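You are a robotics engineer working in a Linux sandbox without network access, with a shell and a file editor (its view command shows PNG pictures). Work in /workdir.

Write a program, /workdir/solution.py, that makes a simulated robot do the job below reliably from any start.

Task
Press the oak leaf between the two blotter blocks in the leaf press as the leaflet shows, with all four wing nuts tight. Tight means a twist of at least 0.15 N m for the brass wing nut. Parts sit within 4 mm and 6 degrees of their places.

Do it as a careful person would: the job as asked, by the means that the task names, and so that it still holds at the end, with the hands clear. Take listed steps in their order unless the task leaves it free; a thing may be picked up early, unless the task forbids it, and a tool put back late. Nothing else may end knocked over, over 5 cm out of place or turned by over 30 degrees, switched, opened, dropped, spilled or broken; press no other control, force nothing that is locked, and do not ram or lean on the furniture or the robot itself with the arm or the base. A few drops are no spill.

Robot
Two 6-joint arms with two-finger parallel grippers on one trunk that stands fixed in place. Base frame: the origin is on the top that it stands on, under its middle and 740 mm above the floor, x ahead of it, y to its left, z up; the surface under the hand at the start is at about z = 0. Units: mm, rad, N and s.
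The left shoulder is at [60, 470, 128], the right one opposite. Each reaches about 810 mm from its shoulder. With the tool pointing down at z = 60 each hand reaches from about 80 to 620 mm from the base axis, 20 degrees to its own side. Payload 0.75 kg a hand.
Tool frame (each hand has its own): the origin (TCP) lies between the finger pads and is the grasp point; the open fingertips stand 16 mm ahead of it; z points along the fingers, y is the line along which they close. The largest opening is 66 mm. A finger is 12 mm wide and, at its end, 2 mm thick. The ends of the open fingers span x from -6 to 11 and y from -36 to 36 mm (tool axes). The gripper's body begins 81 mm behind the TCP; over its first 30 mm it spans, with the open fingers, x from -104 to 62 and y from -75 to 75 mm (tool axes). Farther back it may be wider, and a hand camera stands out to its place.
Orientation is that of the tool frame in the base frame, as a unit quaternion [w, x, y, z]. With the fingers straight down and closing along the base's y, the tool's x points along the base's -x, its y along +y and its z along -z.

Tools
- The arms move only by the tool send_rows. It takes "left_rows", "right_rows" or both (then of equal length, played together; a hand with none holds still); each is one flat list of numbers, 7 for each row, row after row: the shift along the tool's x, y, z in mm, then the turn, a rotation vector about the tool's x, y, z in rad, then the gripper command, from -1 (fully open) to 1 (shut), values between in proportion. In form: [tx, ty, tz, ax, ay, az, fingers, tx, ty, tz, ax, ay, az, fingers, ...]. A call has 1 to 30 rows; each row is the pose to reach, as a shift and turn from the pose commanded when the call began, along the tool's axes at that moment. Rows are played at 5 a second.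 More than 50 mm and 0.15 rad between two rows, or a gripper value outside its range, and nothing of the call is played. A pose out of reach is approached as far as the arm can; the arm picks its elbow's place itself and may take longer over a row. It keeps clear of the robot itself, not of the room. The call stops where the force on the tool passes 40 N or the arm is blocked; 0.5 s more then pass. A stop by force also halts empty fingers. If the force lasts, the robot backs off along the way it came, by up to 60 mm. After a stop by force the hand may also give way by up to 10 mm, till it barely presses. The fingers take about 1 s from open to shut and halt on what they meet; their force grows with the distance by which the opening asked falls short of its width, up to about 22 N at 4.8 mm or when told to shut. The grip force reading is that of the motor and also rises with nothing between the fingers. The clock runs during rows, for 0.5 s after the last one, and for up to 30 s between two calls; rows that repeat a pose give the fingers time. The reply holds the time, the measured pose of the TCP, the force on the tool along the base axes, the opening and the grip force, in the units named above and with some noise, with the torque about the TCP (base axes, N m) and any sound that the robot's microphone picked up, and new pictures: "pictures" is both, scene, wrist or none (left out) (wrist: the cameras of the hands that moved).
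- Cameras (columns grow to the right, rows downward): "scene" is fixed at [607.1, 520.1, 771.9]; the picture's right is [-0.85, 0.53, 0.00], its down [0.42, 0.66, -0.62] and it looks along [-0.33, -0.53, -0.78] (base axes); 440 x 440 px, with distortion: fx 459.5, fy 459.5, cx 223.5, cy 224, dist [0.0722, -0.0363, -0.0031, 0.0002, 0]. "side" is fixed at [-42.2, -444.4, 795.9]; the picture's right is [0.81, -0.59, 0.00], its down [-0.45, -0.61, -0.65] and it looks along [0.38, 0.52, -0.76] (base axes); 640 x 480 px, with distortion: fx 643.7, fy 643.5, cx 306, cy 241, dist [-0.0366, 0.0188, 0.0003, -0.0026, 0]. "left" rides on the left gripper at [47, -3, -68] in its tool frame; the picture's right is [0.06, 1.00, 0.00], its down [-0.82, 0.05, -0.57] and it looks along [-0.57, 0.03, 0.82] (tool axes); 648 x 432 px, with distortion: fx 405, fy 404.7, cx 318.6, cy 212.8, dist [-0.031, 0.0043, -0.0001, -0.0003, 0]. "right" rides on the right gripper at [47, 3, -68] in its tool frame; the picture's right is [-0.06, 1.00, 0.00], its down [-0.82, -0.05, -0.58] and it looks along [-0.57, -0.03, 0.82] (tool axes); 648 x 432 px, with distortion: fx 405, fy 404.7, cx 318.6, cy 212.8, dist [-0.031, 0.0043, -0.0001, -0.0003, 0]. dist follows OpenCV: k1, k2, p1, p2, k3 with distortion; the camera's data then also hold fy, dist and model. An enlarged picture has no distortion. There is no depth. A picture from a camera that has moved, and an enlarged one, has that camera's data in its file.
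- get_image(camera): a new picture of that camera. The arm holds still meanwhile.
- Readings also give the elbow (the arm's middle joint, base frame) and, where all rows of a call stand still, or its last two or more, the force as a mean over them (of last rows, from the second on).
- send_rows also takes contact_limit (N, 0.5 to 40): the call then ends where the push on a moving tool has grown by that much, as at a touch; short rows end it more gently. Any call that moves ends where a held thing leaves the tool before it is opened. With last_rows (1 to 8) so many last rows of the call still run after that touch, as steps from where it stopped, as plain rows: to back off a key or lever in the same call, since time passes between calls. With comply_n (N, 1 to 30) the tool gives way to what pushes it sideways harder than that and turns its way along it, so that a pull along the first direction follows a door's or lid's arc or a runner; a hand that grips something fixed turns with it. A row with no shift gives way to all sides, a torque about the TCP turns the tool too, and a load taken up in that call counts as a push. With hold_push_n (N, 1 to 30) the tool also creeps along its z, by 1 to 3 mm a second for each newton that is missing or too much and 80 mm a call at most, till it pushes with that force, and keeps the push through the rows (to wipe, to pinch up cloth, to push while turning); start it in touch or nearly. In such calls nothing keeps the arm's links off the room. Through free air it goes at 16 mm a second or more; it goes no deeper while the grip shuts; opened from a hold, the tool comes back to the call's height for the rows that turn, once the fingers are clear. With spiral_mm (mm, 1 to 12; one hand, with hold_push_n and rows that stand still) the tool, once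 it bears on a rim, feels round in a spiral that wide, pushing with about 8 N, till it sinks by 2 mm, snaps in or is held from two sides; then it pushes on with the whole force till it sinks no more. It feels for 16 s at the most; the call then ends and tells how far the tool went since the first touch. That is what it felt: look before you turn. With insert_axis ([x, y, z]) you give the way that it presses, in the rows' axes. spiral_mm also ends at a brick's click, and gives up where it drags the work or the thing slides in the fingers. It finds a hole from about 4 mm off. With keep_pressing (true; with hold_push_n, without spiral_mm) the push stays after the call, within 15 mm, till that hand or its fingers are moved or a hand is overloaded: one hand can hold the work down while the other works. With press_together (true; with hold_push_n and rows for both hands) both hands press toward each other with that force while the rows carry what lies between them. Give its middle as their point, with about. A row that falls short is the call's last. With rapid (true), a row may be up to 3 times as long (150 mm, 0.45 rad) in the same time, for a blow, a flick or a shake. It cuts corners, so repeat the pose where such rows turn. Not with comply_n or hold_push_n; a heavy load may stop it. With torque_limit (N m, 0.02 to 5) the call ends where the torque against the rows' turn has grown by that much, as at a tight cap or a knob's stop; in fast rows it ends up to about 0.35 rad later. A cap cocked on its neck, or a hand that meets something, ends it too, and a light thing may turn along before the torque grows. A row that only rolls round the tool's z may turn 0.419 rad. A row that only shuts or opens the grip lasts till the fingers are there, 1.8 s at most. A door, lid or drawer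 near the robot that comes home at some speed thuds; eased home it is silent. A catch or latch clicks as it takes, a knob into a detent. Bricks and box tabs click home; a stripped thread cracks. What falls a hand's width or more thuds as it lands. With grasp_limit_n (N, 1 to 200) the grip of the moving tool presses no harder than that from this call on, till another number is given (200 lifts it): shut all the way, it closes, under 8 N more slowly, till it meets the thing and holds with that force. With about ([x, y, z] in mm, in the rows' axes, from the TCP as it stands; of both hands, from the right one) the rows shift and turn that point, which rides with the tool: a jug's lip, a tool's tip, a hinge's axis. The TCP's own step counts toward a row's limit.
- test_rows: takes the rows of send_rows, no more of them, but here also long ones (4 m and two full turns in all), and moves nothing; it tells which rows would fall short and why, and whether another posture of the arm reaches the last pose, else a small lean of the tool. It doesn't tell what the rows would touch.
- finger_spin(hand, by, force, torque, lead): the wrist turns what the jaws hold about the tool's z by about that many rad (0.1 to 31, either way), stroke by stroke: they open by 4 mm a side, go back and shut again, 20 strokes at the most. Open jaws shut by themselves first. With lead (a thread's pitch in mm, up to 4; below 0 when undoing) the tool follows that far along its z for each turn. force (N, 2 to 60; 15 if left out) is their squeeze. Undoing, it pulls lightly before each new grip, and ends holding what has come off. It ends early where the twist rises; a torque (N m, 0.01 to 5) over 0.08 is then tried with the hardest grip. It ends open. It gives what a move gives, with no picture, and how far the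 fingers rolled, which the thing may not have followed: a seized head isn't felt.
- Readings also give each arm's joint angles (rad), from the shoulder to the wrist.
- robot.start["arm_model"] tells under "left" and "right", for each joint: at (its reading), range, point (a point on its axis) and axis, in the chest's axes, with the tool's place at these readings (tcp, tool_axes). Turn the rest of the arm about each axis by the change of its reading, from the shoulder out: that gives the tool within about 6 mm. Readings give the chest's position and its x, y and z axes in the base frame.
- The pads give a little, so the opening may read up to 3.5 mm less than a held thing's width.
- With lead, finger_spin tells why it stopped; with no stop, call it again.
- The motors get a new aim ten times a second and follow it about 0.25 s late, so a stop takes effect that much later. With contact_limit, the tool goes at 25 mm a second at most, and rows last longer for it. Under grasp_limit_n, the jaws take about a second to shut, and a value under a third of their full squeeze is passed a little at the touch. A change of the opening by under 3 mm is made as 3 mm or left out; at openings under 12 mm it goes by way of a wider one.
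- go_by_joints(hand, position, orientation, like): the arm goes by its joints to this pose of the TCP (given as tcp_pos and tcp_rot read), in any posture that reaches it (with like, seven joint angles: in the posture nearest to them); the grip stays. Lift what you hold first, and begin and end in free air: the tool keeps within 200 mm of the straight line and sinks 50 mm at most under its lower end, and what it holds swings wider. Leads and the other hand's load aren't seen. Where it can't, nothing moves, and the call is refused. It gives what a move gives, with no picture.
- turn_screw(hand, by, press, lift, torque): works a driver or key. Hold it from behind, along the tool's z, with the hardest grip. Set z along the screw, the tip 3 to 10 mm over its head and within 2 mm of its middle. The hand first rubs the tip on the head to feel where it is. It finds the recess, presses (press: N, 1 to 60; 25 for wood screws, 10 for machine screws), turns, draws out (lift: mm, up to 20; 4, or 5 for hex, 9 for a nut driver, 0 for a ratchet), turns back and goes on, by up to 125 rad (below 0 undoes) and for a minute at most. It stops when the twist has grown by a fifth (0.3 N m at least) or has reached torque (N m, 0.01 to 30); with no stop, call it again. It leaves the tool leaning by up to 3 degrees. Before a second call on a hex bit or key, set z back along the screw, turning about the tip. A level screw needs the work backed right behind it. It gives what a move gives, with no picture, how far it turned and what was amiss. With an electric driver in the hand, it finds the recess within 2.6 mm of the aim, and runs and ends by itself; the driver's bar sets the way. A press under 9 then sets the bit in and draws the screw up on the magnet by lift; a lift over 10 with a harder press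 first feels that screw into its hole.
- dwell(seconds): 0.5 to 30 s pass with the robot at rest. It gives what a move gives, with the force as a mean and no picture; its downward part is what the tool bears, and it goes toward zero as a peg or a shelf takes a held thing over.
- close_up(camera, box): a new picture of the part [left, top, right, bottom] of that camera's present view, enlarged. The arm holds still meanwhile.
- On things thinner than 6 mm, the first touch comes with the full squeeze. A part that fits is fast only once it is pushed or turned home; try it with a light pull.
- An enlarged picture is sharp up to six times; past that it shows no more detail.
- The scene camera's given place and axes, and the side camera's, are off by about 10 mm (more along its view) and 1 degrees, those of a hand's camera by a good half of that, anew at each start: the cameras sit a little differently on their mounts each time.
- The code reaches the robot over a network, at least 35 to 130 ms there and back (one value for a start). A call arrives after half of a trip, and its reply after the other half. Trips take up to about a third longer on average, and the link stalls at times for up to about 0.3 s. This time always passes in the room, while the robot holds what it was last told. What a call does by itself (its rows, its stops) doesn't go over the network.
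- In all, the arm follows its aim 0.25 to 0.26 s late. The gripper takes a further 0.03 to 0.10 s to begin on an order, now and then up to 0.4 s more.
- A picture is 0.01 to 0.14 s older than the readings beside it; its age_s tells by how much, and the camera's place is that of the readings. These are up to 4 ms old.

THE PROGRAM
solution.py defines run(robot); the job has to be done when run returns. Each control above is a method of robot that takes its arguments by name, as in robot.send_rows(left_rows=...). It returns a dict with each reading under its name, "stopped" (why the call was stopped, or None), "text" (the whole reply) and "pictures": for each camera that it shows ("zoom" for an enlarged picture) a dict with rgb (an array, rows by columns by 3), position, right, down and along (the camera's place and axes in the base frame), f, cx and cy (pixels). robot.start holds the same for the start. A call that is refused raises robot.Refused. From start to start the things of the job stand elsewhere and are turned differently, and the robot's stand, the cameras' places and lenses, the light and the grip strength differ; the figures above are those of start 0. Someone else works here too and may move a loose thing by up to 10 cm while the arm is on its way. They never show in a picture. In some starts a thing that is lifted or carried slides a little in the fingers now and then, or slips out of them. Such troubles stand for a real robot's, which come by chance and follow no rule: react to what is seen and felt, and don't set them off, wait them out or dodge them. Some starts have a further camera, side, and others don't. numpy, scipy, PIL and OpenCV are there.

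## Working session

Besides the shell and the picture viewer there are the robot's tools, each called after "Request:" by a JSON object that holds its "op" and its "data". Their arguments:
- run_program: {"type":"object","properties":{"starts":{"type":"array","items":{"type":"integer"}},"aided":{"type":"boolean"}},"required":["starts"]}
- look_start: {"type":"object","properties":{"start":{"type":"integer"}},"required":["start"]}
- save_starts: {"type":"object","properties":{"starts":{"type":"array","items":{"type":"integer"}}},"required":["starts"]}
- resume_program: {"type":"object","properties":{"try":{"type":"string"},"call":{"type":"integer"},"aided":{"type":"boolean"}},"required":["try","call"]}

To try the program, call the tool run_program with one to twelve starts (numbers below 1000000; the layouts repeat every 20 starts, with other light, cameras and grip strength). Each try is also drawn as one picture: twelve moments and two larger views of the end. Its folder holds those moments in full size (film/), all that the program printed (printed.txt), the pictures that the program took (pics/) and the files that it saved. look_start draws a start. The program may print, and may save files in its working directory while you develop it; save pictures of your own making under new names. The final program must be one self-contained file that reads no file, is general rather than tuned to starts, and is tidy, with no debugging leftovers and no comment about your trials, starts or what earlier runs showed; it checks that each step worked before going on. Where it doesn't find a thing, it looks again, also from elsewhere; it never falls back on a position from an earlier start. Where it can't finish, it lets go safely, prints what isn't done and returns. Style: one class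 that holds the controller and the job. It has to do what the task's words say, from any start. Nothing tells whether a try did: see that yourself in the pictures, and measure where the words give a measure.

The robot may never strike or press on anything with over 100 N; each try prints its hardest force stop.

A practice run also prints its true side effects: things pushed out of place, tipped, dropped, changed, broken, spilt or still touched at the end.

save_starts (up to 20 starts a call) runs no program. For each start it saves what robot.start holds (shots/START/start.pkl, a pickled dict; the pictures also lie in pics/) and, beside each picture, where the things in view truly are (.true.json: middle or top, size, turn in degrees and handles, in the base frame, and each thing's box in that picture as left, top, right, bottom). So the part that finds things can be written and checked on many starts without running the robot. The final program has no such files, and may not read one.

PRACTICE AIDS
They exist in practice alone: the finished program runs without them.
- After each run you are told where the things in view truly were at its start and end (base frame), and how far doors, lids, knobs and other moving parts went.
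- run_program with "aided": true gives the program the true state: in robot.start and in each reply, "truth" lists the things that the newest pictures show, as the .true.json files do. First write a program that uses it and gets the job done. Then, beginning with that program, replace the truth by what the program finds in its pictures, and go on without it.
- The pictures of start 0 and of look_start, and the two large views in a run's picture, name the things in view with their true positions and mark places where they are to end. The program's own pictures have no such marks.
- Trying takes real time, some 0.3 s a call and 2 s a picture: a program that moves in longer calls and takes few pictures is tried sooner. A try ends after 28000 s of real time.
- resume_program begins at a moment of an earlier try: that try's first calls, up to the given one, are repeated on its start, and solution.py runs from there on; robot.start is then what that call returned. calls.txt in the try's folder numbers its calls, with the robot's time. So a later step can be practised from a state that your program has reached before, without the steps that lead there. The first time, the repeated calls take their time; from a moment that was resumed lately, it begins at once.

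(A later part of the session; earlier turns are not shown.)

```bash
cd /workdir && ls && wc -l p*.py
```

```text
bak
dev
old
p1_geom.py
p2_vision.py
p3_models.py
p4_space.py
p5_control.py
p6_job.py
p7_nuts.py
pics
runs
shots
solution.py
start0
  168 p1_geom.py
  275 p2_vision.py
  188 p3_models.py
   24 p4_space.py
  303 p5_control.py
  419 p6_job.py
  447 p7_nuts.py
 1824 total
```

```bash
cd /workdir && cat p5_control.py
```

```text
class LeafPress:
    """The controller of both arms and the job. A step that does not work raises a RuntimeError."""

    def __init__(self, robot):
        self.robot = robot
        self.arms = self.left, self.right = [make_arm(name, robot.start) for name in ("left", "right")]
        self.calibrated = False
        self.base = None  # the pose of the press base
        self.parts = [make_blotter("lower blotter"), make_leaf(), make_blotter("upper blotter"), make_plate()]
        self.stack = []  # those of the flat parts that are in the press
        self.doubt = False  # whether something went wrong since the stack was last checked
        self.loose = []  # the nuts that were seen lying about
        self.fallen = []  # the places where nuts fell
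        self.missed = []  # the tool's poses in the vain tries to pick up a nut
        self.mounted = {}  # for each stud with a nut, the nut's pose in the base's frame
        self.turned = [0.] * 4  # and how far that nut has been turned on
        self.rota, self.tight = [0, 2, 1, 3], set()  # the order of tightening, and the nuts that hold
        self.wall = 465.  # the leaflet's foot is beyond this x

    # ------------------------------------------------------------------------- controller

    def tool(self, arm):
        """The true pose of the tool."""
        return forward(arm, arm.q + arm.offset)

    def read(self, reply, arm):
        w, *xyz = reply[arm.name + "_tcp_rot"]
        T = pose(reply[arm.name + "_tcp_pos"], Rotation.from_quat([*xyz, w]).as_matrix())
        arm.q = inverse(arm, T, np.array(reply[arm.name + "_joint angles"])[JOINTS] * arm.sign)
        arm.gap, arm.twist = reply[arm.name + "_finger_gap"], reply[arm.name + "_wrist_torque"][2]
        return reply

    def anchor(self, arm):
        """Command a known pose that keeps the arm where it is, for later rows to count from."""
        arm.command = arm.q + droop(arm, arm.q)[0]
        T = forward(arm, arm.command)
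        *xyz, w = Rotation.from_matrix(T[:3, :3]).as_quat().tolist()
        self.read(self.robot.go_by_joints(hand=arm.name, position=T[:3, 3].tolist(), orientation=[w, *xyz],
                                          like=np.insert(arm.command * arm.sign, 2, 0).tolist()), arm)

    def play(self, arm, rows, **options):
        """Send rows of a shift, a turn and the fingers' opening, and tell why they stopped."""
        rows = np.array(rows, float)
        rows[:, 6] = np.clip((33 - rows[:, 6]) / 33.8, -1, 1)
        reply = self.robot.send_rows(**{arm.name + "_rows": rows.ravel().tolist()}, **options)
        self.read(reply, arm)
        return reply["stopped"] or ("out of reach" if "out of reach" in reply["text"] else None)

    def send(self, arm, commands, **options):
        """Send joint commands as rows, with more rows in between where a step is too long."""
        chain = [arm.command]
        for command in commands:
            step = untwist(inv(forward(arm, chain[-1])) @ forward(arm, command))
            count = int(max(norm(step[:3]) / 46, norm(step[3:]) / .14)) + 1
            chain += list(np.linspace(chain[-1], command, count + 1)[1:])
        for first in range(1, len(chain), 30):
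            origin, part = inv(forward(arm, arm.command)), chain[first:first + 30]
            stopped = self.play(arm, [[*untwist(origin @ forward(arm, command)), arm.opening]
                                      for command in part], **options)
            if stopped:
                raise RuntimeError(f"the {arm.name} arm was stopped: {stopped}")
            arm.command = part[-1]

    def move(self, arm, *goals, speed=1.):
        """Go along straight lines through these true poses, making up for the joints' friction."""
        held, slack = arm.q + arm.offset, arm.command - arm.q - droop(arm, arm.q)[0]
        commands = []
        for q in route(arm, held, goals, speed):
            middle, band = droop(arm, q)
            moving = abs(q - held) > 1.5e-3
            slack = np.where(moving, np.sign(q - held) * band, np.clip(slack, -band, band))
            held = np.where(moving, q, held)
            commands.append(allowed(arm, q - arm.offset + middle + slack, .03))
        arm.parked = False
        self.send(arm, commands)

    def roll(self, arm, angle, step=.4, **options):
        """Turn the hand about its own axis, and tell whether it was stopped."""
        angles = np.linspace(0, angle, int(abs(angle) / step) + 2)[1:]
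        stopped = self.play(arm, [[0, 0, 0, 0, 0, a, arm.opening] for a in angles], **options)
        arm.command = arm.command + angle * ROLL
        if stopped:
            self.anchor(arm)
        return stopped

    def lift(self, arm, height, speed=.5):
        self.move(arm, shift(z=height) @ self.tool(arm), speed=speed)

    def trim(self, arm, goal, tolerance):
        """Take out the last millimetres sideways with the wrist, whose joints stick least."""
        def miss(q):
            T = forward(arm, q + arm.offset)
            return np.r_[goal[:2, 3] - T[:2, 3], 60 * yaw_of(goal @ inv(T))]

        command = arm.q + droop(arm, arm.q)[0]
        for attempt in range(5):
            error = miss(arm.q)
            if attempt and norm(error) < tolerance:
                break
            J = np.transpose([error - miss(arm.q + d) for d in np.eye(6)[3:] * 1e-4]) / 1e-4
            command = command + np.r_[0, 0, 0, np.linalg.solve(J.T @ J + 100 * np.eye(3), J.T @ error)]
            self.send(arm, [command])
            self.send(arm, [command] * 2)

    def approach(self, arm, goal, tolerance=.5):
        """Come down to a pose slowly and exactly."""
        if self.tool(arm)[2, 3] > goal[2, 3] + 22:
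            self.move(arm, shift(z=14) @ goal)
        self.move(arm, goal, speed=.3)
        if tolerance:
            self.trim(arm, goal, tolerance)

    def sink(self, arm, goal, height, push):
        """Come down the last millimetres by the shoulder alone, so as not to stray sideways."""
        per_mm = SHOULDER / norm((goal[:3, 3] - arm.shoulder)[:2])
        self.approach(arm, forward(arm, inverse(arm, goal, arm.q) - height * per_mm), .4)
        LOG(" hover", untwist(inv(goal) @ self.tool(arm)) * [1, 1, 1, 57, 57, 57])
        way = droop(arm, arm.q)[1] * SHOULDER + (self.tool(arm)[2, 3] - goal[2, 3] + push) * per_mm
        self.send(arm, np.linspace(arm.command, arm.command + way, int(height + push) + 2)[1:])
        LOG(" sunk", untwist(inv(goal) @ self.tool(arm)) * [1, 1, 1, 57, 57, 57])

    def set_gap(self, arm, opening, **options):
        arm.opening = opening
        self.send(arm, [arm.command] * 2, **options)

    # ------------------------------------------------------------------------- free space

    def top(self):
        """The pose of the uppermost face in the press."""
        return self.base @ shift(z=sum(part.thickness for part in self.stack))

    def closed(self):
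        return any(part.model is plate_model for part in self.stack)

    def tip(self, stud):
        return apply(self.base, STUDS[stud] + [0, 0, STUD_HEIGHT])

    def posts(self):
        """The top and the radius of everything that sticks up."""
        nuts = [nut.T for nut in self.loose] + [self.base @ T for T in self.mounted.values()]
        posts = [(self.tip(stud), STUD_RADIUS) for stud in range(4)]
        posts += [(T[:3, 3] + [0, 0, 11], 18) for T in nuts]
        return posts + [(apply(self.top(), [0, 0, KNOB_HEIGHT + 10]), 16)] * self.closed()

    def room(self, T, gap, floor=BOARD_TOP, load=np.zeros((0, 3))):
        """How far a hand at T and its load keep off the floor, the press, the leaflet and the pole."""
        points = np.vstack([hand_points(gap), load])
        x, y, z = apply(T, points).T
        if (x - .7 * z > self.wall).any() or (np.hypot(x + .25 * z - 10, y) < 58).any():
            return -np.inf
        distances = [z - floor]
        if self.base is not None:
            local = apply(inv(self.top()) @ T, points)
            distances.append(np.c_[abs(local[:, :2]) - [105, 55], local[:, 2]].max(1))
            distances += [np.maximum(np.hypot(x - top[0], y - top[1]) - radius, z - top[2]) - 2
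                          for top, radius in self.posts()]
        return (np.min(distances, 0) - .05 * np.maximum(16 - points[:, 2], 0)).min()

    def travel(self, arm, goal):
        """Go to a pose, as low over the things on the way as is safe."""
        for other in self.arms:
            if other is not arm and not other.parked:
                self.park(other)
        self.cross(arm, goal)

    def cross(self, arm, goal):
        here = self.tool(arm)
        load = apply(arm.load.held, arm.load.points) if arm.load else np.zeros((0, 3))
        for height in range(60, 200, 12):
            up, over = (shift(z=max(height - T[2, 3], 0)) @ T for T in (here, goal))
            if all(self.room(forward(arm, q), arm.gap, 36, load) > 11
                   for q in route(arm, inverse(arm, up, arm.q), [over], 1.5)):
                break
        self.move(arm, *[T for T, end in ((up, here), (over, goal)) if T[2, 3] > end[2, 3] + 2], goal)

    def park(self, arm):
        self.cross(arm, level(270, 340 * arm.side, 200, 0) @ DOWN)
        arm.parked = True

    # ---------------------------------------------------------------------------- looking

    def aim(self, view):
        """Put a view where the calibration says that its camera was."""
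        view.tool = forward(view.arm, view.q + view.arm.offset)
        view.T = view.tool @ view.arm.camera
        return view

    def look(self, arm):
        """A view of the hand's camera, with the fingers masked."""
        view = make_view(self.robot.get_image(camera=arm.name)["pictures"][arm.name])
        axes = (view.T @ inv(arm.mount))[:3, :3]  # given more finely than in the arm's readings
        arm.q = inverse(arm, pose(forward(arm, arm.q)[:3, 3], axes), arm.q)
        view.arm, view.q = arm, arm.q
        self.aim(view)
        return hide(view, *apply(view.tool, finger_solids(arm.gap)))

    def viewpoints(self, arm, point, distance):
        """The tool poses in reach from which the camera has this point in the middle of its view."""
        poses = []
        for yaw in np.arange(0, 2 * np.pi, np.pi / 12):
            for pitch in np.radians([-10, 0, 10, 20, 35]):
                T = level(*point, yaw) @ DOWN @ turn(y=pitch)
                T = T @ shift(*-apply(arm.camera, [0, 0, distance]))
                if stretch(arm, T) < 580 and strain(arm, T)[1] < np.inf and self.room(T, 66, 110) > 0:
                    poses.append(T)
        return poses

    def overlook(self, arm, point, distance, *views):
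        """Look at a point as steeply from above as the arm can, from elsewhere than these views."""
        def cost(T):
            (q, awkward), camera = strain(arm, T), T @ arm.camera
            alike = sum(max(120 - norm(camera[:3, 3] - view.T[:3, 3]), 0) for view in views)
            return 6 * camera[2, 2] + .5 * awkward + .15 * norm(q - arm.q) + .1 * alike

        poses = self.viewpoints(arm, point, distance)
        if poses:
            self.travel(arm, min(poses, key=cost))
        if arm.gap < 60:
            self.set_gap(arm, OPEN)
        return self.look(arm)

    # ------------------------------------------------------------------------ calibration

    def fit_fingers(self, arm):
        """Measure where the camera sits by how it sees its own fingers."""
        self.anchor(arm)
        self.set_gap(arm, OPEN)
        view = make_view(self.robot.get_image(camera=arm.name)["pictures"][arm.name])
        tool = forward(arm, arm.q)
        arm.mount = inv(tool) @ view.T
        found = best(fit([view], finger_model(arm.gap), tool, [10, 10, 12, .008, .008, .008],
                         (40, 30, 20, 12, 6, 4, 3), tool @ shift(*d))
                     for d in product((-10, 0, 10), (-8, 0, 8), (-16, -5, 5, 16)))
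        if found.share < .75:
            raise RuntimeError(f"the {arm.name} camera does not see its fingers")
        arm.fingers_seen = inv(view.T) @ found.T, whitener(found, [.1, .1, .2, .002, .002, .002])
        arm.camera = inv(arm.fingers_seen[0])

    def sight_base(self, view, guesses):
        """The view with the base's pose as its camera sees it, in a list that may be empty."""
        found = best(fit([view], base_model, guess, [15, 15, 15, .08, .08, .1], WIDE) for guess in guesses)
        if found is None or found.share < .63 or found.support < 110:
            return []
        if self.base is None:
            self.base = level(*found.T[:2, 3], BASE_TOP, yaw_of(found.T))
        return [(view, inv(view.T) @ found.T, whitener(found, [.3, .3, .4, .002, .002, .0015]))]

    def base_candidates(self, view):
        guesses = candidates(view, base_model, on_plane(view, view.K[:2, 2], BASE_TOP), 3)
        return guesses if self.base is None else [same_way(T, self.base) for T in guesses] + [self.base]

    def calibrate(self, sightings):
        """Fit the joints' offsets, the cameras' mounts and the base's pose to views of the base."""
        spread = np.r_[np.tile([.03, .008, .008, .05, .05, .05, 9, 9, 9, .01, .01, .01], 2), 50, 50, 1, 1]
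        guess = level(*self.base[:2, 3], BASE_TOP, yaw_of(self.base))

        def residuals(x):
            for arm, values in zip(self.arms, x[:24].reshape(2, 12)):
                arm.offset, arm.camera = values[:6], arm.mount @ twist(values[6:])
            self.base = guess @ level(*x[24:])
            return np.concatenate(
                [x / spread]
                + [arm.fingers_seen[1] @ untwist(arm.camera @ arm.fingers_seen[0]) for arm in self.arms]
                + [weights @ untwist(inv(self.base) @ self.aim(view).T @ seen)
                   for view, seen, weights in sightings])

        x = least_squares(residuals, np.zeros(len(spread)), x_scale=spread, max_nfev=8).x
        return residuals(least_squares(residuals, x, x_scale=spread, loss="soft_l1", f_scale=2,
                                       max_nfev=8).x)

    def survey(self):
        """Find the base and calibrate both arms on it."""
        self.base, sightings = None, []
        for arm in self.arms:
            self.fit_fingers(arm)
        for place in MIDDLE:
            if not sightings:
                view = self.overlook(self.left, (*place, BASE_TOP), 330)
                sightings = self.sight_base(view, self.base_candidates(view))
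        if not sightings:
            raise RuntimeError("the press base was not found")
        views = [view]
        for arm in (self.right, self.left):
            poses = self.viewpoints(arm, self.base[:3, 3], 260)
            if not poses:
                raise RuntimeError("the press base is out of reach")
            joints = np.array([strain(arm, T)[0] for T in poses]) * [1, 1, 1, 2, 2, 1]
            chosen = [np.argmin(abs(joints[:, 3]) + abs(joints[:, 5]))]
            while len(chosen) < 5:
                chosen.append(norm(joints[:, None] - joints[chosen], axis=2).min(1).argmax())
            for k in sorted(chosen, key=lambda k: joints[k, 5] * -np.sign(arm.q[5])):
                self.travel(arm, poses[k])
                views.append(self.look(arm))
                sightings += self.sight_base(views[-1], self.base_candidates(views[-1]))
        self.calibrate(sightings)
        sightings = sum((self.sight_base(self.aim(view), [self.base]) for view in views), [])
        misfit = np.sqrt(np.mean(self.calibrate(sightings)**2))
        LOG("misfit", misfit, len(sightings), show(self.base))
        if misfit > 1.5 or min(sum(view.arm is arm for view, _, _ in sightings) for arm in self.arms) < 4:
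            raise RuntimeError("the views of the press base do not agree")
        self.calibrated, self.origin = True, self.base[:2, 3]
```

```bash
cd /workdir && cat p6_job.py
```

```text
    # --------------------------------------------------------------------------- handling

    def over_press(self, points):
        return (abs(apply(inv(self.base), points)[..., :2]) < [105, 55]).all(-1)

    def floor(self, point):
        """The height of what lies under a point."""
        return self.top()[2, 3] if self.over_press(point) else BOARD_TOP

    def holds(self, arm, slack=0):
        """Whether the fingers are as far apart as their load is wide."""
        grip = arm.load.grip
        return max(0 if grip.rough else grip.width - 5.5 - slack, .8) < arm.gap < grip.width + 3

    def take(self, arm, part, grip):
        """Pick up a part, with the hand in front of it."""
        self.set_gap(arm, grip.opening)
        self.move(arm, part.T @ grip.T @ shift(z=-14))
        self.approach(arm, part.T @ grip.T, .7)
        if grip.push:
            self.send(arm, [inverse(arm, forward(arm, arm.command) @ shift(z=grip.push), arm.command)] * 3)
        LOG(" at", untwist(inv(part.T @ grip.T) @ self.tool(arm))[:3])
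        self.set_gap(arm, SHUT, grasp_limit_n=part.squeeze)
        part.grip, part.held, arm.load = grip, inv(self.tool(arm)) @ part.T, part
        LOG(" gap", arm.gap, grip.width)
        if not self.holds(arm):
            arm.load = None
            raise RuntimeError(f"the fingers missed the {part.name}")
        self.lift(arm, 22)

    def inspect(self, arm):
        """Measure how the load sits in the fingers, and return the view of all else."""
        view, part = self.look(arm), arm.load
        fits = []
        for deeper in (0, 4, 8):
            if not fits or best(fits).share < .65:
                guess = view.tool @ shift(z=-deeper) @ part.held
                fits += [fit([view], part.model, guess, [3, 3, 2, .06, .06, .06], WIDE, shift(x, y) @ guess)
                         for x, y in product((-3, 0, 3), repeat=2)]
        found = best(fits)
        LOG(" held", part.name, round(found.share, 2), untwist(inv(view.tool @ part.held) @ found.T) * [1, 1, 1, 57, 57, 57], arm.gap)
        if found.share < .35 or not self.holds(arm, 4):
            raise RuntimeError(f"the {part.name} has slipped")
        part.held = inv(view.tool) @ found.T
        return hide(view, apply(found.T, part.points))

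    def release(self, arm, height, back=0):
        """Open the fingers a little, draw them back and take the hand up."""
        arm.load = None
        gap = arm.gap
        for more in (4.5, 11):  # in two steps, as a light part may spring aside
            self.set_gap(arm, min(gap + more, OPEN), grasp_limit_n=200)
        if back:
            self.move(arm, self.tool(arm) @ shift(z=-back), speed=.3)
        self.lift(arm, 12, .3)
        self.lift(arm, height - 12, 1)

    def put_back(self, arm):
        """Put the load back where it was taken, unless it is a nut that sits on its stud."""
        part, T = arm.load, self.tool(arm)
        if not self.holds(arm, 8):
            way = (part.T - T)[:2, 3]  # the hand went on a little after it lost the part
            part.T = shift(*T[:2, 3] + way * 45 / max(norm(way), 45), BASE_TOP)
            self.fallen += [part.T[:3, 3]] * (part.model is nut_model)
        elif all(norm(T[:3, 3] - self.tip(stud)) > 32 for stud in self.mounted):
            self.lift(arm, max(130 - T[2, 3], 5))
            self.cross(arm, shift(z=25) @ part.T @ inv(part.held))
            with suppress(RuntimeError):
                self.approach(arm, shift(z=2) @ part.T @ inv(part.held), 1)
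            self.anchor(arm)

    def withdraw(self):
        """Free the hands and take them away."""
        for arm in self.arms:
            if not arm.parked:
                self.anchor(arm)
                if arm.load:
                    self.put_back(arm)
                self.release(arm, 40, 15)
                self.park(arm)

    def recover(self):
        """Free the hands, and look anew for what may have moved."""
        self.withdraw()
        self.loose = []
        if self.calibrated:
            with suppress(RuntimeError):  # a fallen part may cover it
                self.find_press(self.nearest(self.base[:3, 3]))

    # -------------------------------------------------------------------------- the press

    def fit_press(self, view, base):
        """Fit the press as it is now to a view, beginning with the base at this pose."""
        rise = inv(self.base) @ self.top()
        if self.closed():
            view = hide(view, *[apply(base @ T, NUT_POINTS) for T in self.mounted.values()])
            found = fit([view], plate_model, base @ rise, [5, 5, .2, .005, .005, .04], WIDE)
            found.T[2, 3] = self.top()[2, 3]
        else:
            view = hide(view, *[apply(base @ rise, box_points(74, 28, rise[2, 3]))] * bool(self.stack))
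            found, rise = fit([view], base_model, base, [5, 5, 3, .01, .01, .04], WIDE), np.eye(4)
        found.T = levelled(found.T) @ inv(rise)
        return found

    def refit_press(self, view, support=30):
        """Correct the press's pose by a view, and tell whether the view shows it well enough."""
        found = self.fit_press(view, self.base)
        LOG(" press", round(found.share, 2), round(found.support), untwist(inv(self.base) @ found.T)[[0, 1, 2, 5]] * [1, 1, 1, 57])
        shown = found.share > (.55 if self.closed() else .42) and found.support > support
        if shown:
            self.base = found.T
        return shown

    def find_press(self, arm):
        """Find the press again, which may have been moved."""
        model, z = (plate_model, self.top()[2, 3]) if self.closed() else (base_model, BASE_TOP)
        for place in [self.base[:2, 3]] + MIDDLE:
            view = self.overlook(arm, (*place, z), 270)
            fits = [self.fit_press(view, self.base)]
            if fits[0].share < .75:
                fits += [self.fit_press(view, shift(z=self.base[2, 3] - z) @ same_way(guess, self.base))
                         for guess in candidates(view, model, (*place, z), 4)]
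            found = best(fits)
            moved = norm(found.T[:2, 3] - self.base[:2, 3])
            LOG(" find press", round(found.share, 2), round(found.support), show(found.T))
            if found.share > (.6 if moved > 4 else .45) and found.support > 80:
                for part in self.stack:
                    part.T = found.T @ inv(self.base) @ part.T
                self.base, self.origin = found.T, found.T[:2, 3] if moved > 20 else self.origin
                return
        raise RuntimeError("the press was not found")

    # ------------------------------------------------------------------ finding flat parts

    def ranked(self, part, views, guesses, spread, share):
        """The fits to views that may be this part and not a thing like it, the likeliest first."""
        others = [self.base] + [other.T for other in self.parts
                                if other is not part and other.model is part.model and other.T is not None]
        near = (self.base if part.T is None else part.T)[:3, 3]
        whole = len(views) * sum(len(group[0]) for group in part.model(np.array([0, 0, 1e4])))
        reaches = (32,) * (len(views) > 1) + WIDE[1:]
        fits = [fit(views, part.model, guess, spread, reaches) for guess in guesses]
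        fits = [found for found in fits if found.share > share and found.support > .65 * share * whole]
        fits.sort(key=lambda found: norm(found.T[:3, 3] - near) / 1200 + .15 * tilt_of(found.T)
                  - found.support / whole)
        return [found for k, found in enumerate(fits)
                if not any(norm((rival.T - found.T)[:3, 3]) < 15 for rival in fits[:k] * (len(views) > 1))
                and not any((abs(untwist(inv(same_way(T, found.T)) @ found.T))
                             < [90, 12, 5.5, .2, .1, .2]).all() for T in others)]

    def find_level(self, part, view, place):
        """The pose of a flat part that lies level in a view, or None."""
        guesses = candidates(view, part.model, place, 4, part.period)
        fits = self.ranked(part, [view], guesses, [8, 8, 8, .04, .04, .08], .75)
        LOG("  level", ["%.2f %d %.3f" % (f.share, f.support, tilt_of(f.T)) for f in fits[:2]])
        return levelled(fits[0].T) if fits and tilt_of(fits[0].T) < .06 else None

    def find_slanted(self, part, views, place):
        """The pose of a flat part that lies anyhow in two views, or None."""
        spread, guesses = [20, 20, 20, .3, .3, .2], []
        for view in views:
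            poses = candidates(view, part.model, place, 4, part.period)
            poses += slanted_candidates(view, part.model, place, part.period)
            guesses += [found.T for found in self.ranked(part, [view], poses, spread, .35)[:8]]
        fits = self.ranked(part, views, guesses, spread, .65)
        LOG("  slanted", ["%.2f %d" % (f.share, f.support) for f in fits[:4]])
        if not fits:
            return None
        return levelled(fits[0].T) if tilt_of(fits[0].T) < .05 else fits[0].T

    def find_near(self, arm, part, place):
        """The pose of a flat part that shows around a place, or None."""
        view = self.overlook(arm, place, 300)
        T = None if self.doubt else self.find_level(part, view, place)
        if T is None:
            T = self.find_slanted(part, [view, self.overlook(arm, place, 300, view)], place)
        return T

    def find(self, arm, part):
        """Search for a flat part, first where it was last seen."""
        places = [(x, y * arm.side, part.rest) for x, y in SIDE]
        if part.T is not None:
            places = [part.T[:3, 3], self.top()[:3, 3]] + places
        for place in places:
            T = self.find_near(arm, part, place)
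            if T is not None and norm(T[:3, 3] - place) > 70:  # look again with it in the middle
                T = self.find_near(arm, part, T[:3, 3])
            if T is not None:
                part.T, part.home = T, levelled(T) if part.home is None else part.home
                LOG(part.name, show(T))
                return
        raise RuntimeError(f"the {part.name} was not found")

    def arm_by(self, part):
        """The arm on whose side a flat part is laid out."""
        return self.right if part.model is plate_model else self.left

    def take_stock(self):
        """See where the flat parts lie. The leaflet stands beyond them."""
        for part in self.parts:
            self.find(self.arm_by(part), part)
            self.wall = max(self.wall, min(part.T[0, 3] + 65, 510))
        self.doubt = False

    # ---------------------------------------------------------------- handling flat parts

    def edge_grips(self, part, handles):
        """The grips across a flat part at these handles, each with how bad it is."""
        for x, z, width in handles:
            ends = apply(part.T, [(x, width / 2, z), (x, -width / 2, z)])
            depth = np.clip(min(end[2] - self.floor(end) for end in ends) + 1, 2, part.depth)
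            push = 5 * (part.model is leaf_model and depth < part.depth)
            for yaw in np.arange(0, 2 * np.pi, np.pi / 12 if part.model is plate_model else np.pi):
                for lean in np.radians([0, 10, -10, 20, -20, 30, -30, 38]):
                    yield (make_grip(grasp((x, 0, z), yaw, lean, depth, 4), width, push),
                           8 * abs(lean) + abs(np.sin(yaw)) + abs(x) / 15)

    def face_grips(self, part):
        """The grips on both faces of a flat part, over one of its long edges, each with how bad it is."""
        for (x, _, width), side in product(part.handles, (1, -1)):
            edge = shift(x, side * width / 2, -part.thickness / 2) @ turn(x=-side * np.pi / 2)
            for yaw, lean in product((0, np.pi), np.radians([0, 20, -20])):
                yield (make_grip(edge @ grasp((0, 0, 0), yaw, lean, 11), part.thickness, side=side),
                       2 + 4 * abs(lean) + abs(x) / 15)

    def plan_carry(self, arm, part):
        """The best grip and the best way round for a part on the stack, if it can go there at once."""
        plans = []
        for grip, bad in self.edge_grips(part, part.handles[:1]):
            for place in (shift(z=part.thickness), level(0, 0, part.thickness, np.pi)):
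                poses = [shift(z=z) @ T @ grip.T for T in (part.T, self.top() @ place) for z in (7, 40)]
                cost = bad + sum(strain(arm, T)[1] for T in poses)
                if cost < np.inf and all(self.room(T, 66, 0) > -3 for T in poses):
                    plans.append((cost, grip, place))
        return min(plans, key=lambda plan: plan[0])[1:] if plans else None

    def plan_rescue(self, arm, part):
        """The best grip for a part that lies badly and the pose in which to let it go, if there is one."""
        plans, half, floor = [], part.points[:, 1].max(), min(BOARD_TOP, part.T[2, 3] - part.thickness)
        on_blotter = part.model is leaf_model and self.floor(part.T[:3, 3]) > BASE_TOP + 5
        grips = list(self.edge_grips(part, part.handles))
        for grip, bad in grips + list(self.face_grips(part)) * (part.model is not plate_model):
            poses = [part.T @ grip.T @ shift(z=-back) for back in (0, 10, 25, 45)]
            bad += sum(strain(arm, T)[1] for T in poses[::3]) + 4 * (np.pi - tilt_of(poses[0]))**2
            bad += 6 * tries(part, grip.T[:3, 3])
            bad += 9 * (on_blotter and grip.opening > 56)  # the fingers would close on the blotter
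            if bad == np.inf:
                continue
            room = min(self.room(T, grip.opening, floor) for T in poses)
            bad += min(room + 1, 0)**2 / 3
            for way in [np.eye(4), FLIP] * int(room > -4.5):
                goal = part.home @ way
                if grip.side:  # slanted, so that it falls flat on the stack
                    goal = (self.top() @ way @ shift(y=-grip.side * half) @ turn(x=grip.side * .65)
                            @ shift(0, grip.side * half, part.thickness))
                cost = bad + strain(arm, goal @ grip.T)[1]
                if cost < np.inf and self.room(shift(z=5) @ goal @ grip.T, grip.opening) > 0:
                    plans.append((cost, grip, goal))
        LOG(" rescue", ["%.1f %d %d" % (p[0], p[1].side, p[1].T[0, 3]) for p in sorted(plans, key=lambda plan: plan[0])[:12:2]])
        return min(plans, key=lambda plan: plan[0])[1:] if plans else None

    def nudge(self, arm, part):
        """Push a part away from the press by its edge, with the fingers shut."""
        x, y, _ = apply(inv(self.base), part.T[:3, 3])
        outward, plans = self.base[:2, :2] @ [x if abs(x) > 105 else .7 * x, y], []
        for point, tangent in part.model(np.array([0, 0, 1e4]))[0][0].reshape(-1, 2, 3):
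            way = np.cross([0, 0, 1], part.T[:3, :3] @ tangent)
            tips = apply(part.T, point * [1, 1, 0] - [0, 0, 4 + part.thickness / 3]) - 7 * way
            bad = abs(point @ tangent) / 15 - 9 * way[:2] @ outward / norm(outward) + 2 * tries(part, point)
            for yaw, lean in product((np.pi / 2, -np.pi / 2), (0, .35)):
                T = grasp(tips, np.arctan2(way[1], way[0]) + yaw, lean, 0, 4)
                ends = [T, shift(*(36 + 3 * part.thickness) * way) @ T]
                cost = bad + 6 * lean + sum(strain(arm, end)[1] for end in ends)
                if cost < np.inf and all(self.room(shift(z=4) @ end, 0, -9) > 0 for end in ends):
                    plans.append((cost, point, *ends))
        if not plans:
            raise RuntimeError(f"the {part.name} lies out of reach")
        _, point, begin, end = min(plans, key=lambda plan: plan[0])
        part.tried.append(point)
        self.travel(arm, shift(z=50) @ begin)
        self.set_gap(arm, SHUT, grasp_limit_n=200)
        self.approach(arm, shift(z=6) @ begin, 1)
        self.move(arm, begin, end, speed=.25)
        LOG(" nudged", (inv(part.T) @ begin)[:3, 3], (end - begin)[:3, 3], (self.tool(arm) - end)[:3, 3])
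        self.lift(arm, 50)

    def fetch(self, arm, part, grip):
        """Pick up a flat part, after a close look unless that would show it edge on."""
        part.tried.append(grip.T[:3, 3])
        self.travel(arm, part.T @ grip.T @ shift(z=-45))
        if not grip.side:
            found = fit([self.look(arm)], part.model, part.T, [5, 5, 2, .015, .015, .05], WIDE)
            LOG(" refit", round(found.share, 2), round(found.support), untwist(inv(part.T) @ found.T) * [1, 1, 1, 57, 57, 57])
            if found.share < (.6 if len(part.tried) < 3 else .4):
                raise RuntimeError(f"the {part.name} has moved")
            part.T = levelled(found.T) if tilt_of(part.T) < .01 else found.T
        self.take(arm, part, grip)
        part.tried = []

    def rescue(self, arm, part):
        """Take a part that has fallen or sits badly to where it can be gripped well."""
        plan = self.plan_rescue(arm, part)
        if plan is None or (len(part.tried) % 4 == 3 and not self.over_press(part.T[:3, 3])):
            return self.nudge(arm, part)
        grip, goal = plan
        self.fetch(arm, part, grip)
        part.T = goal
        self.lift(arm, 30)
        self.travel(arm, shift(z=30) @ goal @ inv(part.held))
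        if not grip.side:
            with suppress(RuntimeError):  # as a part that hangs aslant has to be put down, too
                self.inspect(arm)
        self.approach(arm, shift(z=2) @ goal @ inv(part.held), 1)
        self.release(arm, 40, 25 * abs(grip.side))

    def check(self, arm, part):
        """Look at a part that was put down, and add it to the stack if it sits well."""
        self.set_gap(arm, OPEN)
        view = self.look(arm)
        found = best(fit([view], part.model, part.T, [4, 4, 3, .01, .01, .05], reaches, part.T @ shift(y=y))
                     for y in (0, -4, 4) for reaches in (WIDE, WIDE[3:]))
        if not self.refit_press(hide(view, apply(found.T, part.points))):
            raise RuntimeError("the press is not where it was")
        error = untwist(inv(self.top() @ part.place) @ found.T)
        LOG(" check", round(found.share, 2), error[[0, 1, 2, 5]] * [1, 1, 1, 57])
        if found.share < .7 or norm(error[:2]) > min(1.9 + .6 * part.misses, 3.5) or abs(error[5]) > .07:
            part.misses += 1
            raise RuntimeError(f"the {part.name} does not sit in its place")
        self.stack.append(part)

    def review(self, arm):
        """Make sure that the uppermost part in the press still sits well."""
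        if self.stack:
            self.find_press(arm)
            self.stack[-1].misses += 1
            self.check(arm, self.stack.pop())
        self.doubt = False

    def lay(self, arm, part):
        """Lay the blotter or leaf in the hand on the stack."""
        over = shift(z=self.tip(0)[2] + 16 - self.top()[2, 3]) @ self.top() @ part.place @ inv(part.held)
        aside = self.base[:2, 1] * np.sign(self.base[:2, 1] @ (arm.shoulder - self.base[:3, 3])[:2])
        self.travel(arm, shift(*55 * aside) @ over)
        found = self.fit_press(self.inspect(arm), self.base)
        LOG(" aside", round(found.share, 2), round(found.support), untwist(inv(self.base) @ found.T)[[0, 1, 5]] * [1, 1, 57])
        if found.share < .4 or norm(found.T[:3, 3] - self.base[:3, 3]) > 8:
            raise RuntimeError("the press is not where it was")
        self.move(arm, over, shift(z=13) @ self.top() @ part.place @ inv(part.held), speed=.7)
        if not self.refit_press(self.inspect(arm), 12):
            raise RuntimeError("the press is not where it was")
        lowest = apply(inv(part.held), np.vstack(finger_solids(arm.gap)))[:, 2].min()
        goal = shift(z=2 + max(-lowest - part.thickness, 0)) @ self.top() @ part.place
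        self.approach(arm, goal @ inv(part.held))
        LOG(" put", untwist(inv(goal) @ self.tool(arm) @ part.held) * [1, 1, 1, 57, 57, 57])
        part.T = self.top() @ part.place
        self.release(arm, 55)
        self.check(arm, part)

    def close(self, arm, plate):
        """Lower the top plate in the hand over the studs."""
        def height():
            return (self.tool(arm) @ plate.held - seat)[2, 3]

        seat, studs = self.top() @ plate.place, self.tip(0)[2] - self.top()[2, 3]
        self.travel(arm, shift(z=studs + 16) @ seat @ inv(plate.held))
        self.inspect(arm)
        self.sink(arm, shift(z=studs) @ seat @ inv(plate.held), 8, 10)
        LOG(" in", untwist(inv(seat) @ self.tool(arm) @ plate.held) * [1, 1, 1, 57, 57, 57])
        if height() < studs - 5.5:
            self.move(arm, shift(z=1.5) @ seat @ inv(plate.held), speed=.15)
        LOG(" seat", untwist(inv(seat) @ self.tool(arm) @ plate.held) * [1, 1, 1, 57, 57, 57])
        if 7 < height() < studs + 4:  # it rests on the studs, so feel round for them
            self.anchor(arm)
            self.play(arm, [[0, 0, 0, 0, 0, 0, SHUT]] * 3, hold_push_n=3, spiral_mm=6,
                      insert_axis=(-self.tool(arm)[2, :3]).tolist())
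            self.anchor(arm)
            LOG(" felt", untwist(inv(seat) @ self.tool(arm) @ plate.held) * [1, 1, 1, 57, 57, 57])
        if height() > 7:
            raise RuntimeError("the top plate did not go over the studs")
        plate.T = seat
        self.release(arm, 50)
        found = fit([self.overlook(arm, seat[:3, 3], 250)], plate_model, seat, [4, 4, 4, .04, .04, .04], WIDE)
        LOG(" plate", round(found.share, 2), untwist(inv(seat) @ found.T) * [1, 1, 1, 57, 57, 57])
        if found.share < .55 or not self.accept_plate(plate, found.T):
            raise RuntimeError("the top plate does not lie flat on the blotter")

    def accept_plate(self, plate, T):
        """Add the top plate to the stack if it lies flat on it at this pose, and tell whether it does."""
        T, height = same_way(T, self.base), BASE_TOP + sum(part.thickness for part in self.parts)
        error = untwist(inv(level(*self.base[:2, 3], height, yaw_of(self.base))) @ T)
        if (abs(error) < [12, 12, 4, .06, .06, .1]).all():
            self.stack.append(plate)
            self.base = level(*T[:2, 3], BASE_TOP, yaw_of(T))
        return self.closed()

    def add_part(self, part):
        """Take the next flat part a step further on its way into the press."""
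        arm = self.arm_by(part)
        if arm is self.right and not self.doubt:
            self.find_press(arm)
        self.find(arm, part)
        if arm is self.right and self.accept_plate(part, part.T):
            return
        plan = self.plan_carry(arm, part)
        at_home = norm((part.T - part.home)[:2, 3]) <= 12
        on_press = self.over_press(apply(part.T, part.points)).any() and not at_home
        if plan is None or on_press or tilt_of(part.T) > .5 or len(part.tried) > 1:
            self.doubt = True
            self.rescue(arm, part)
        elif self.doubt:
            self.review(arm)
        else:
            grip, part.place = plan
            if arm is self.right:  # the plate will hide the studs, so measure them now, in the same posture
                self.travel(arm, shift(z=70) @ self.top() @ part.place @ grip.T)
                self.refit_press(self.look(arm))
            self.fetch(arm, part, grip)
            (self.close if arm is self.right else self.lay)(arm, part)
```

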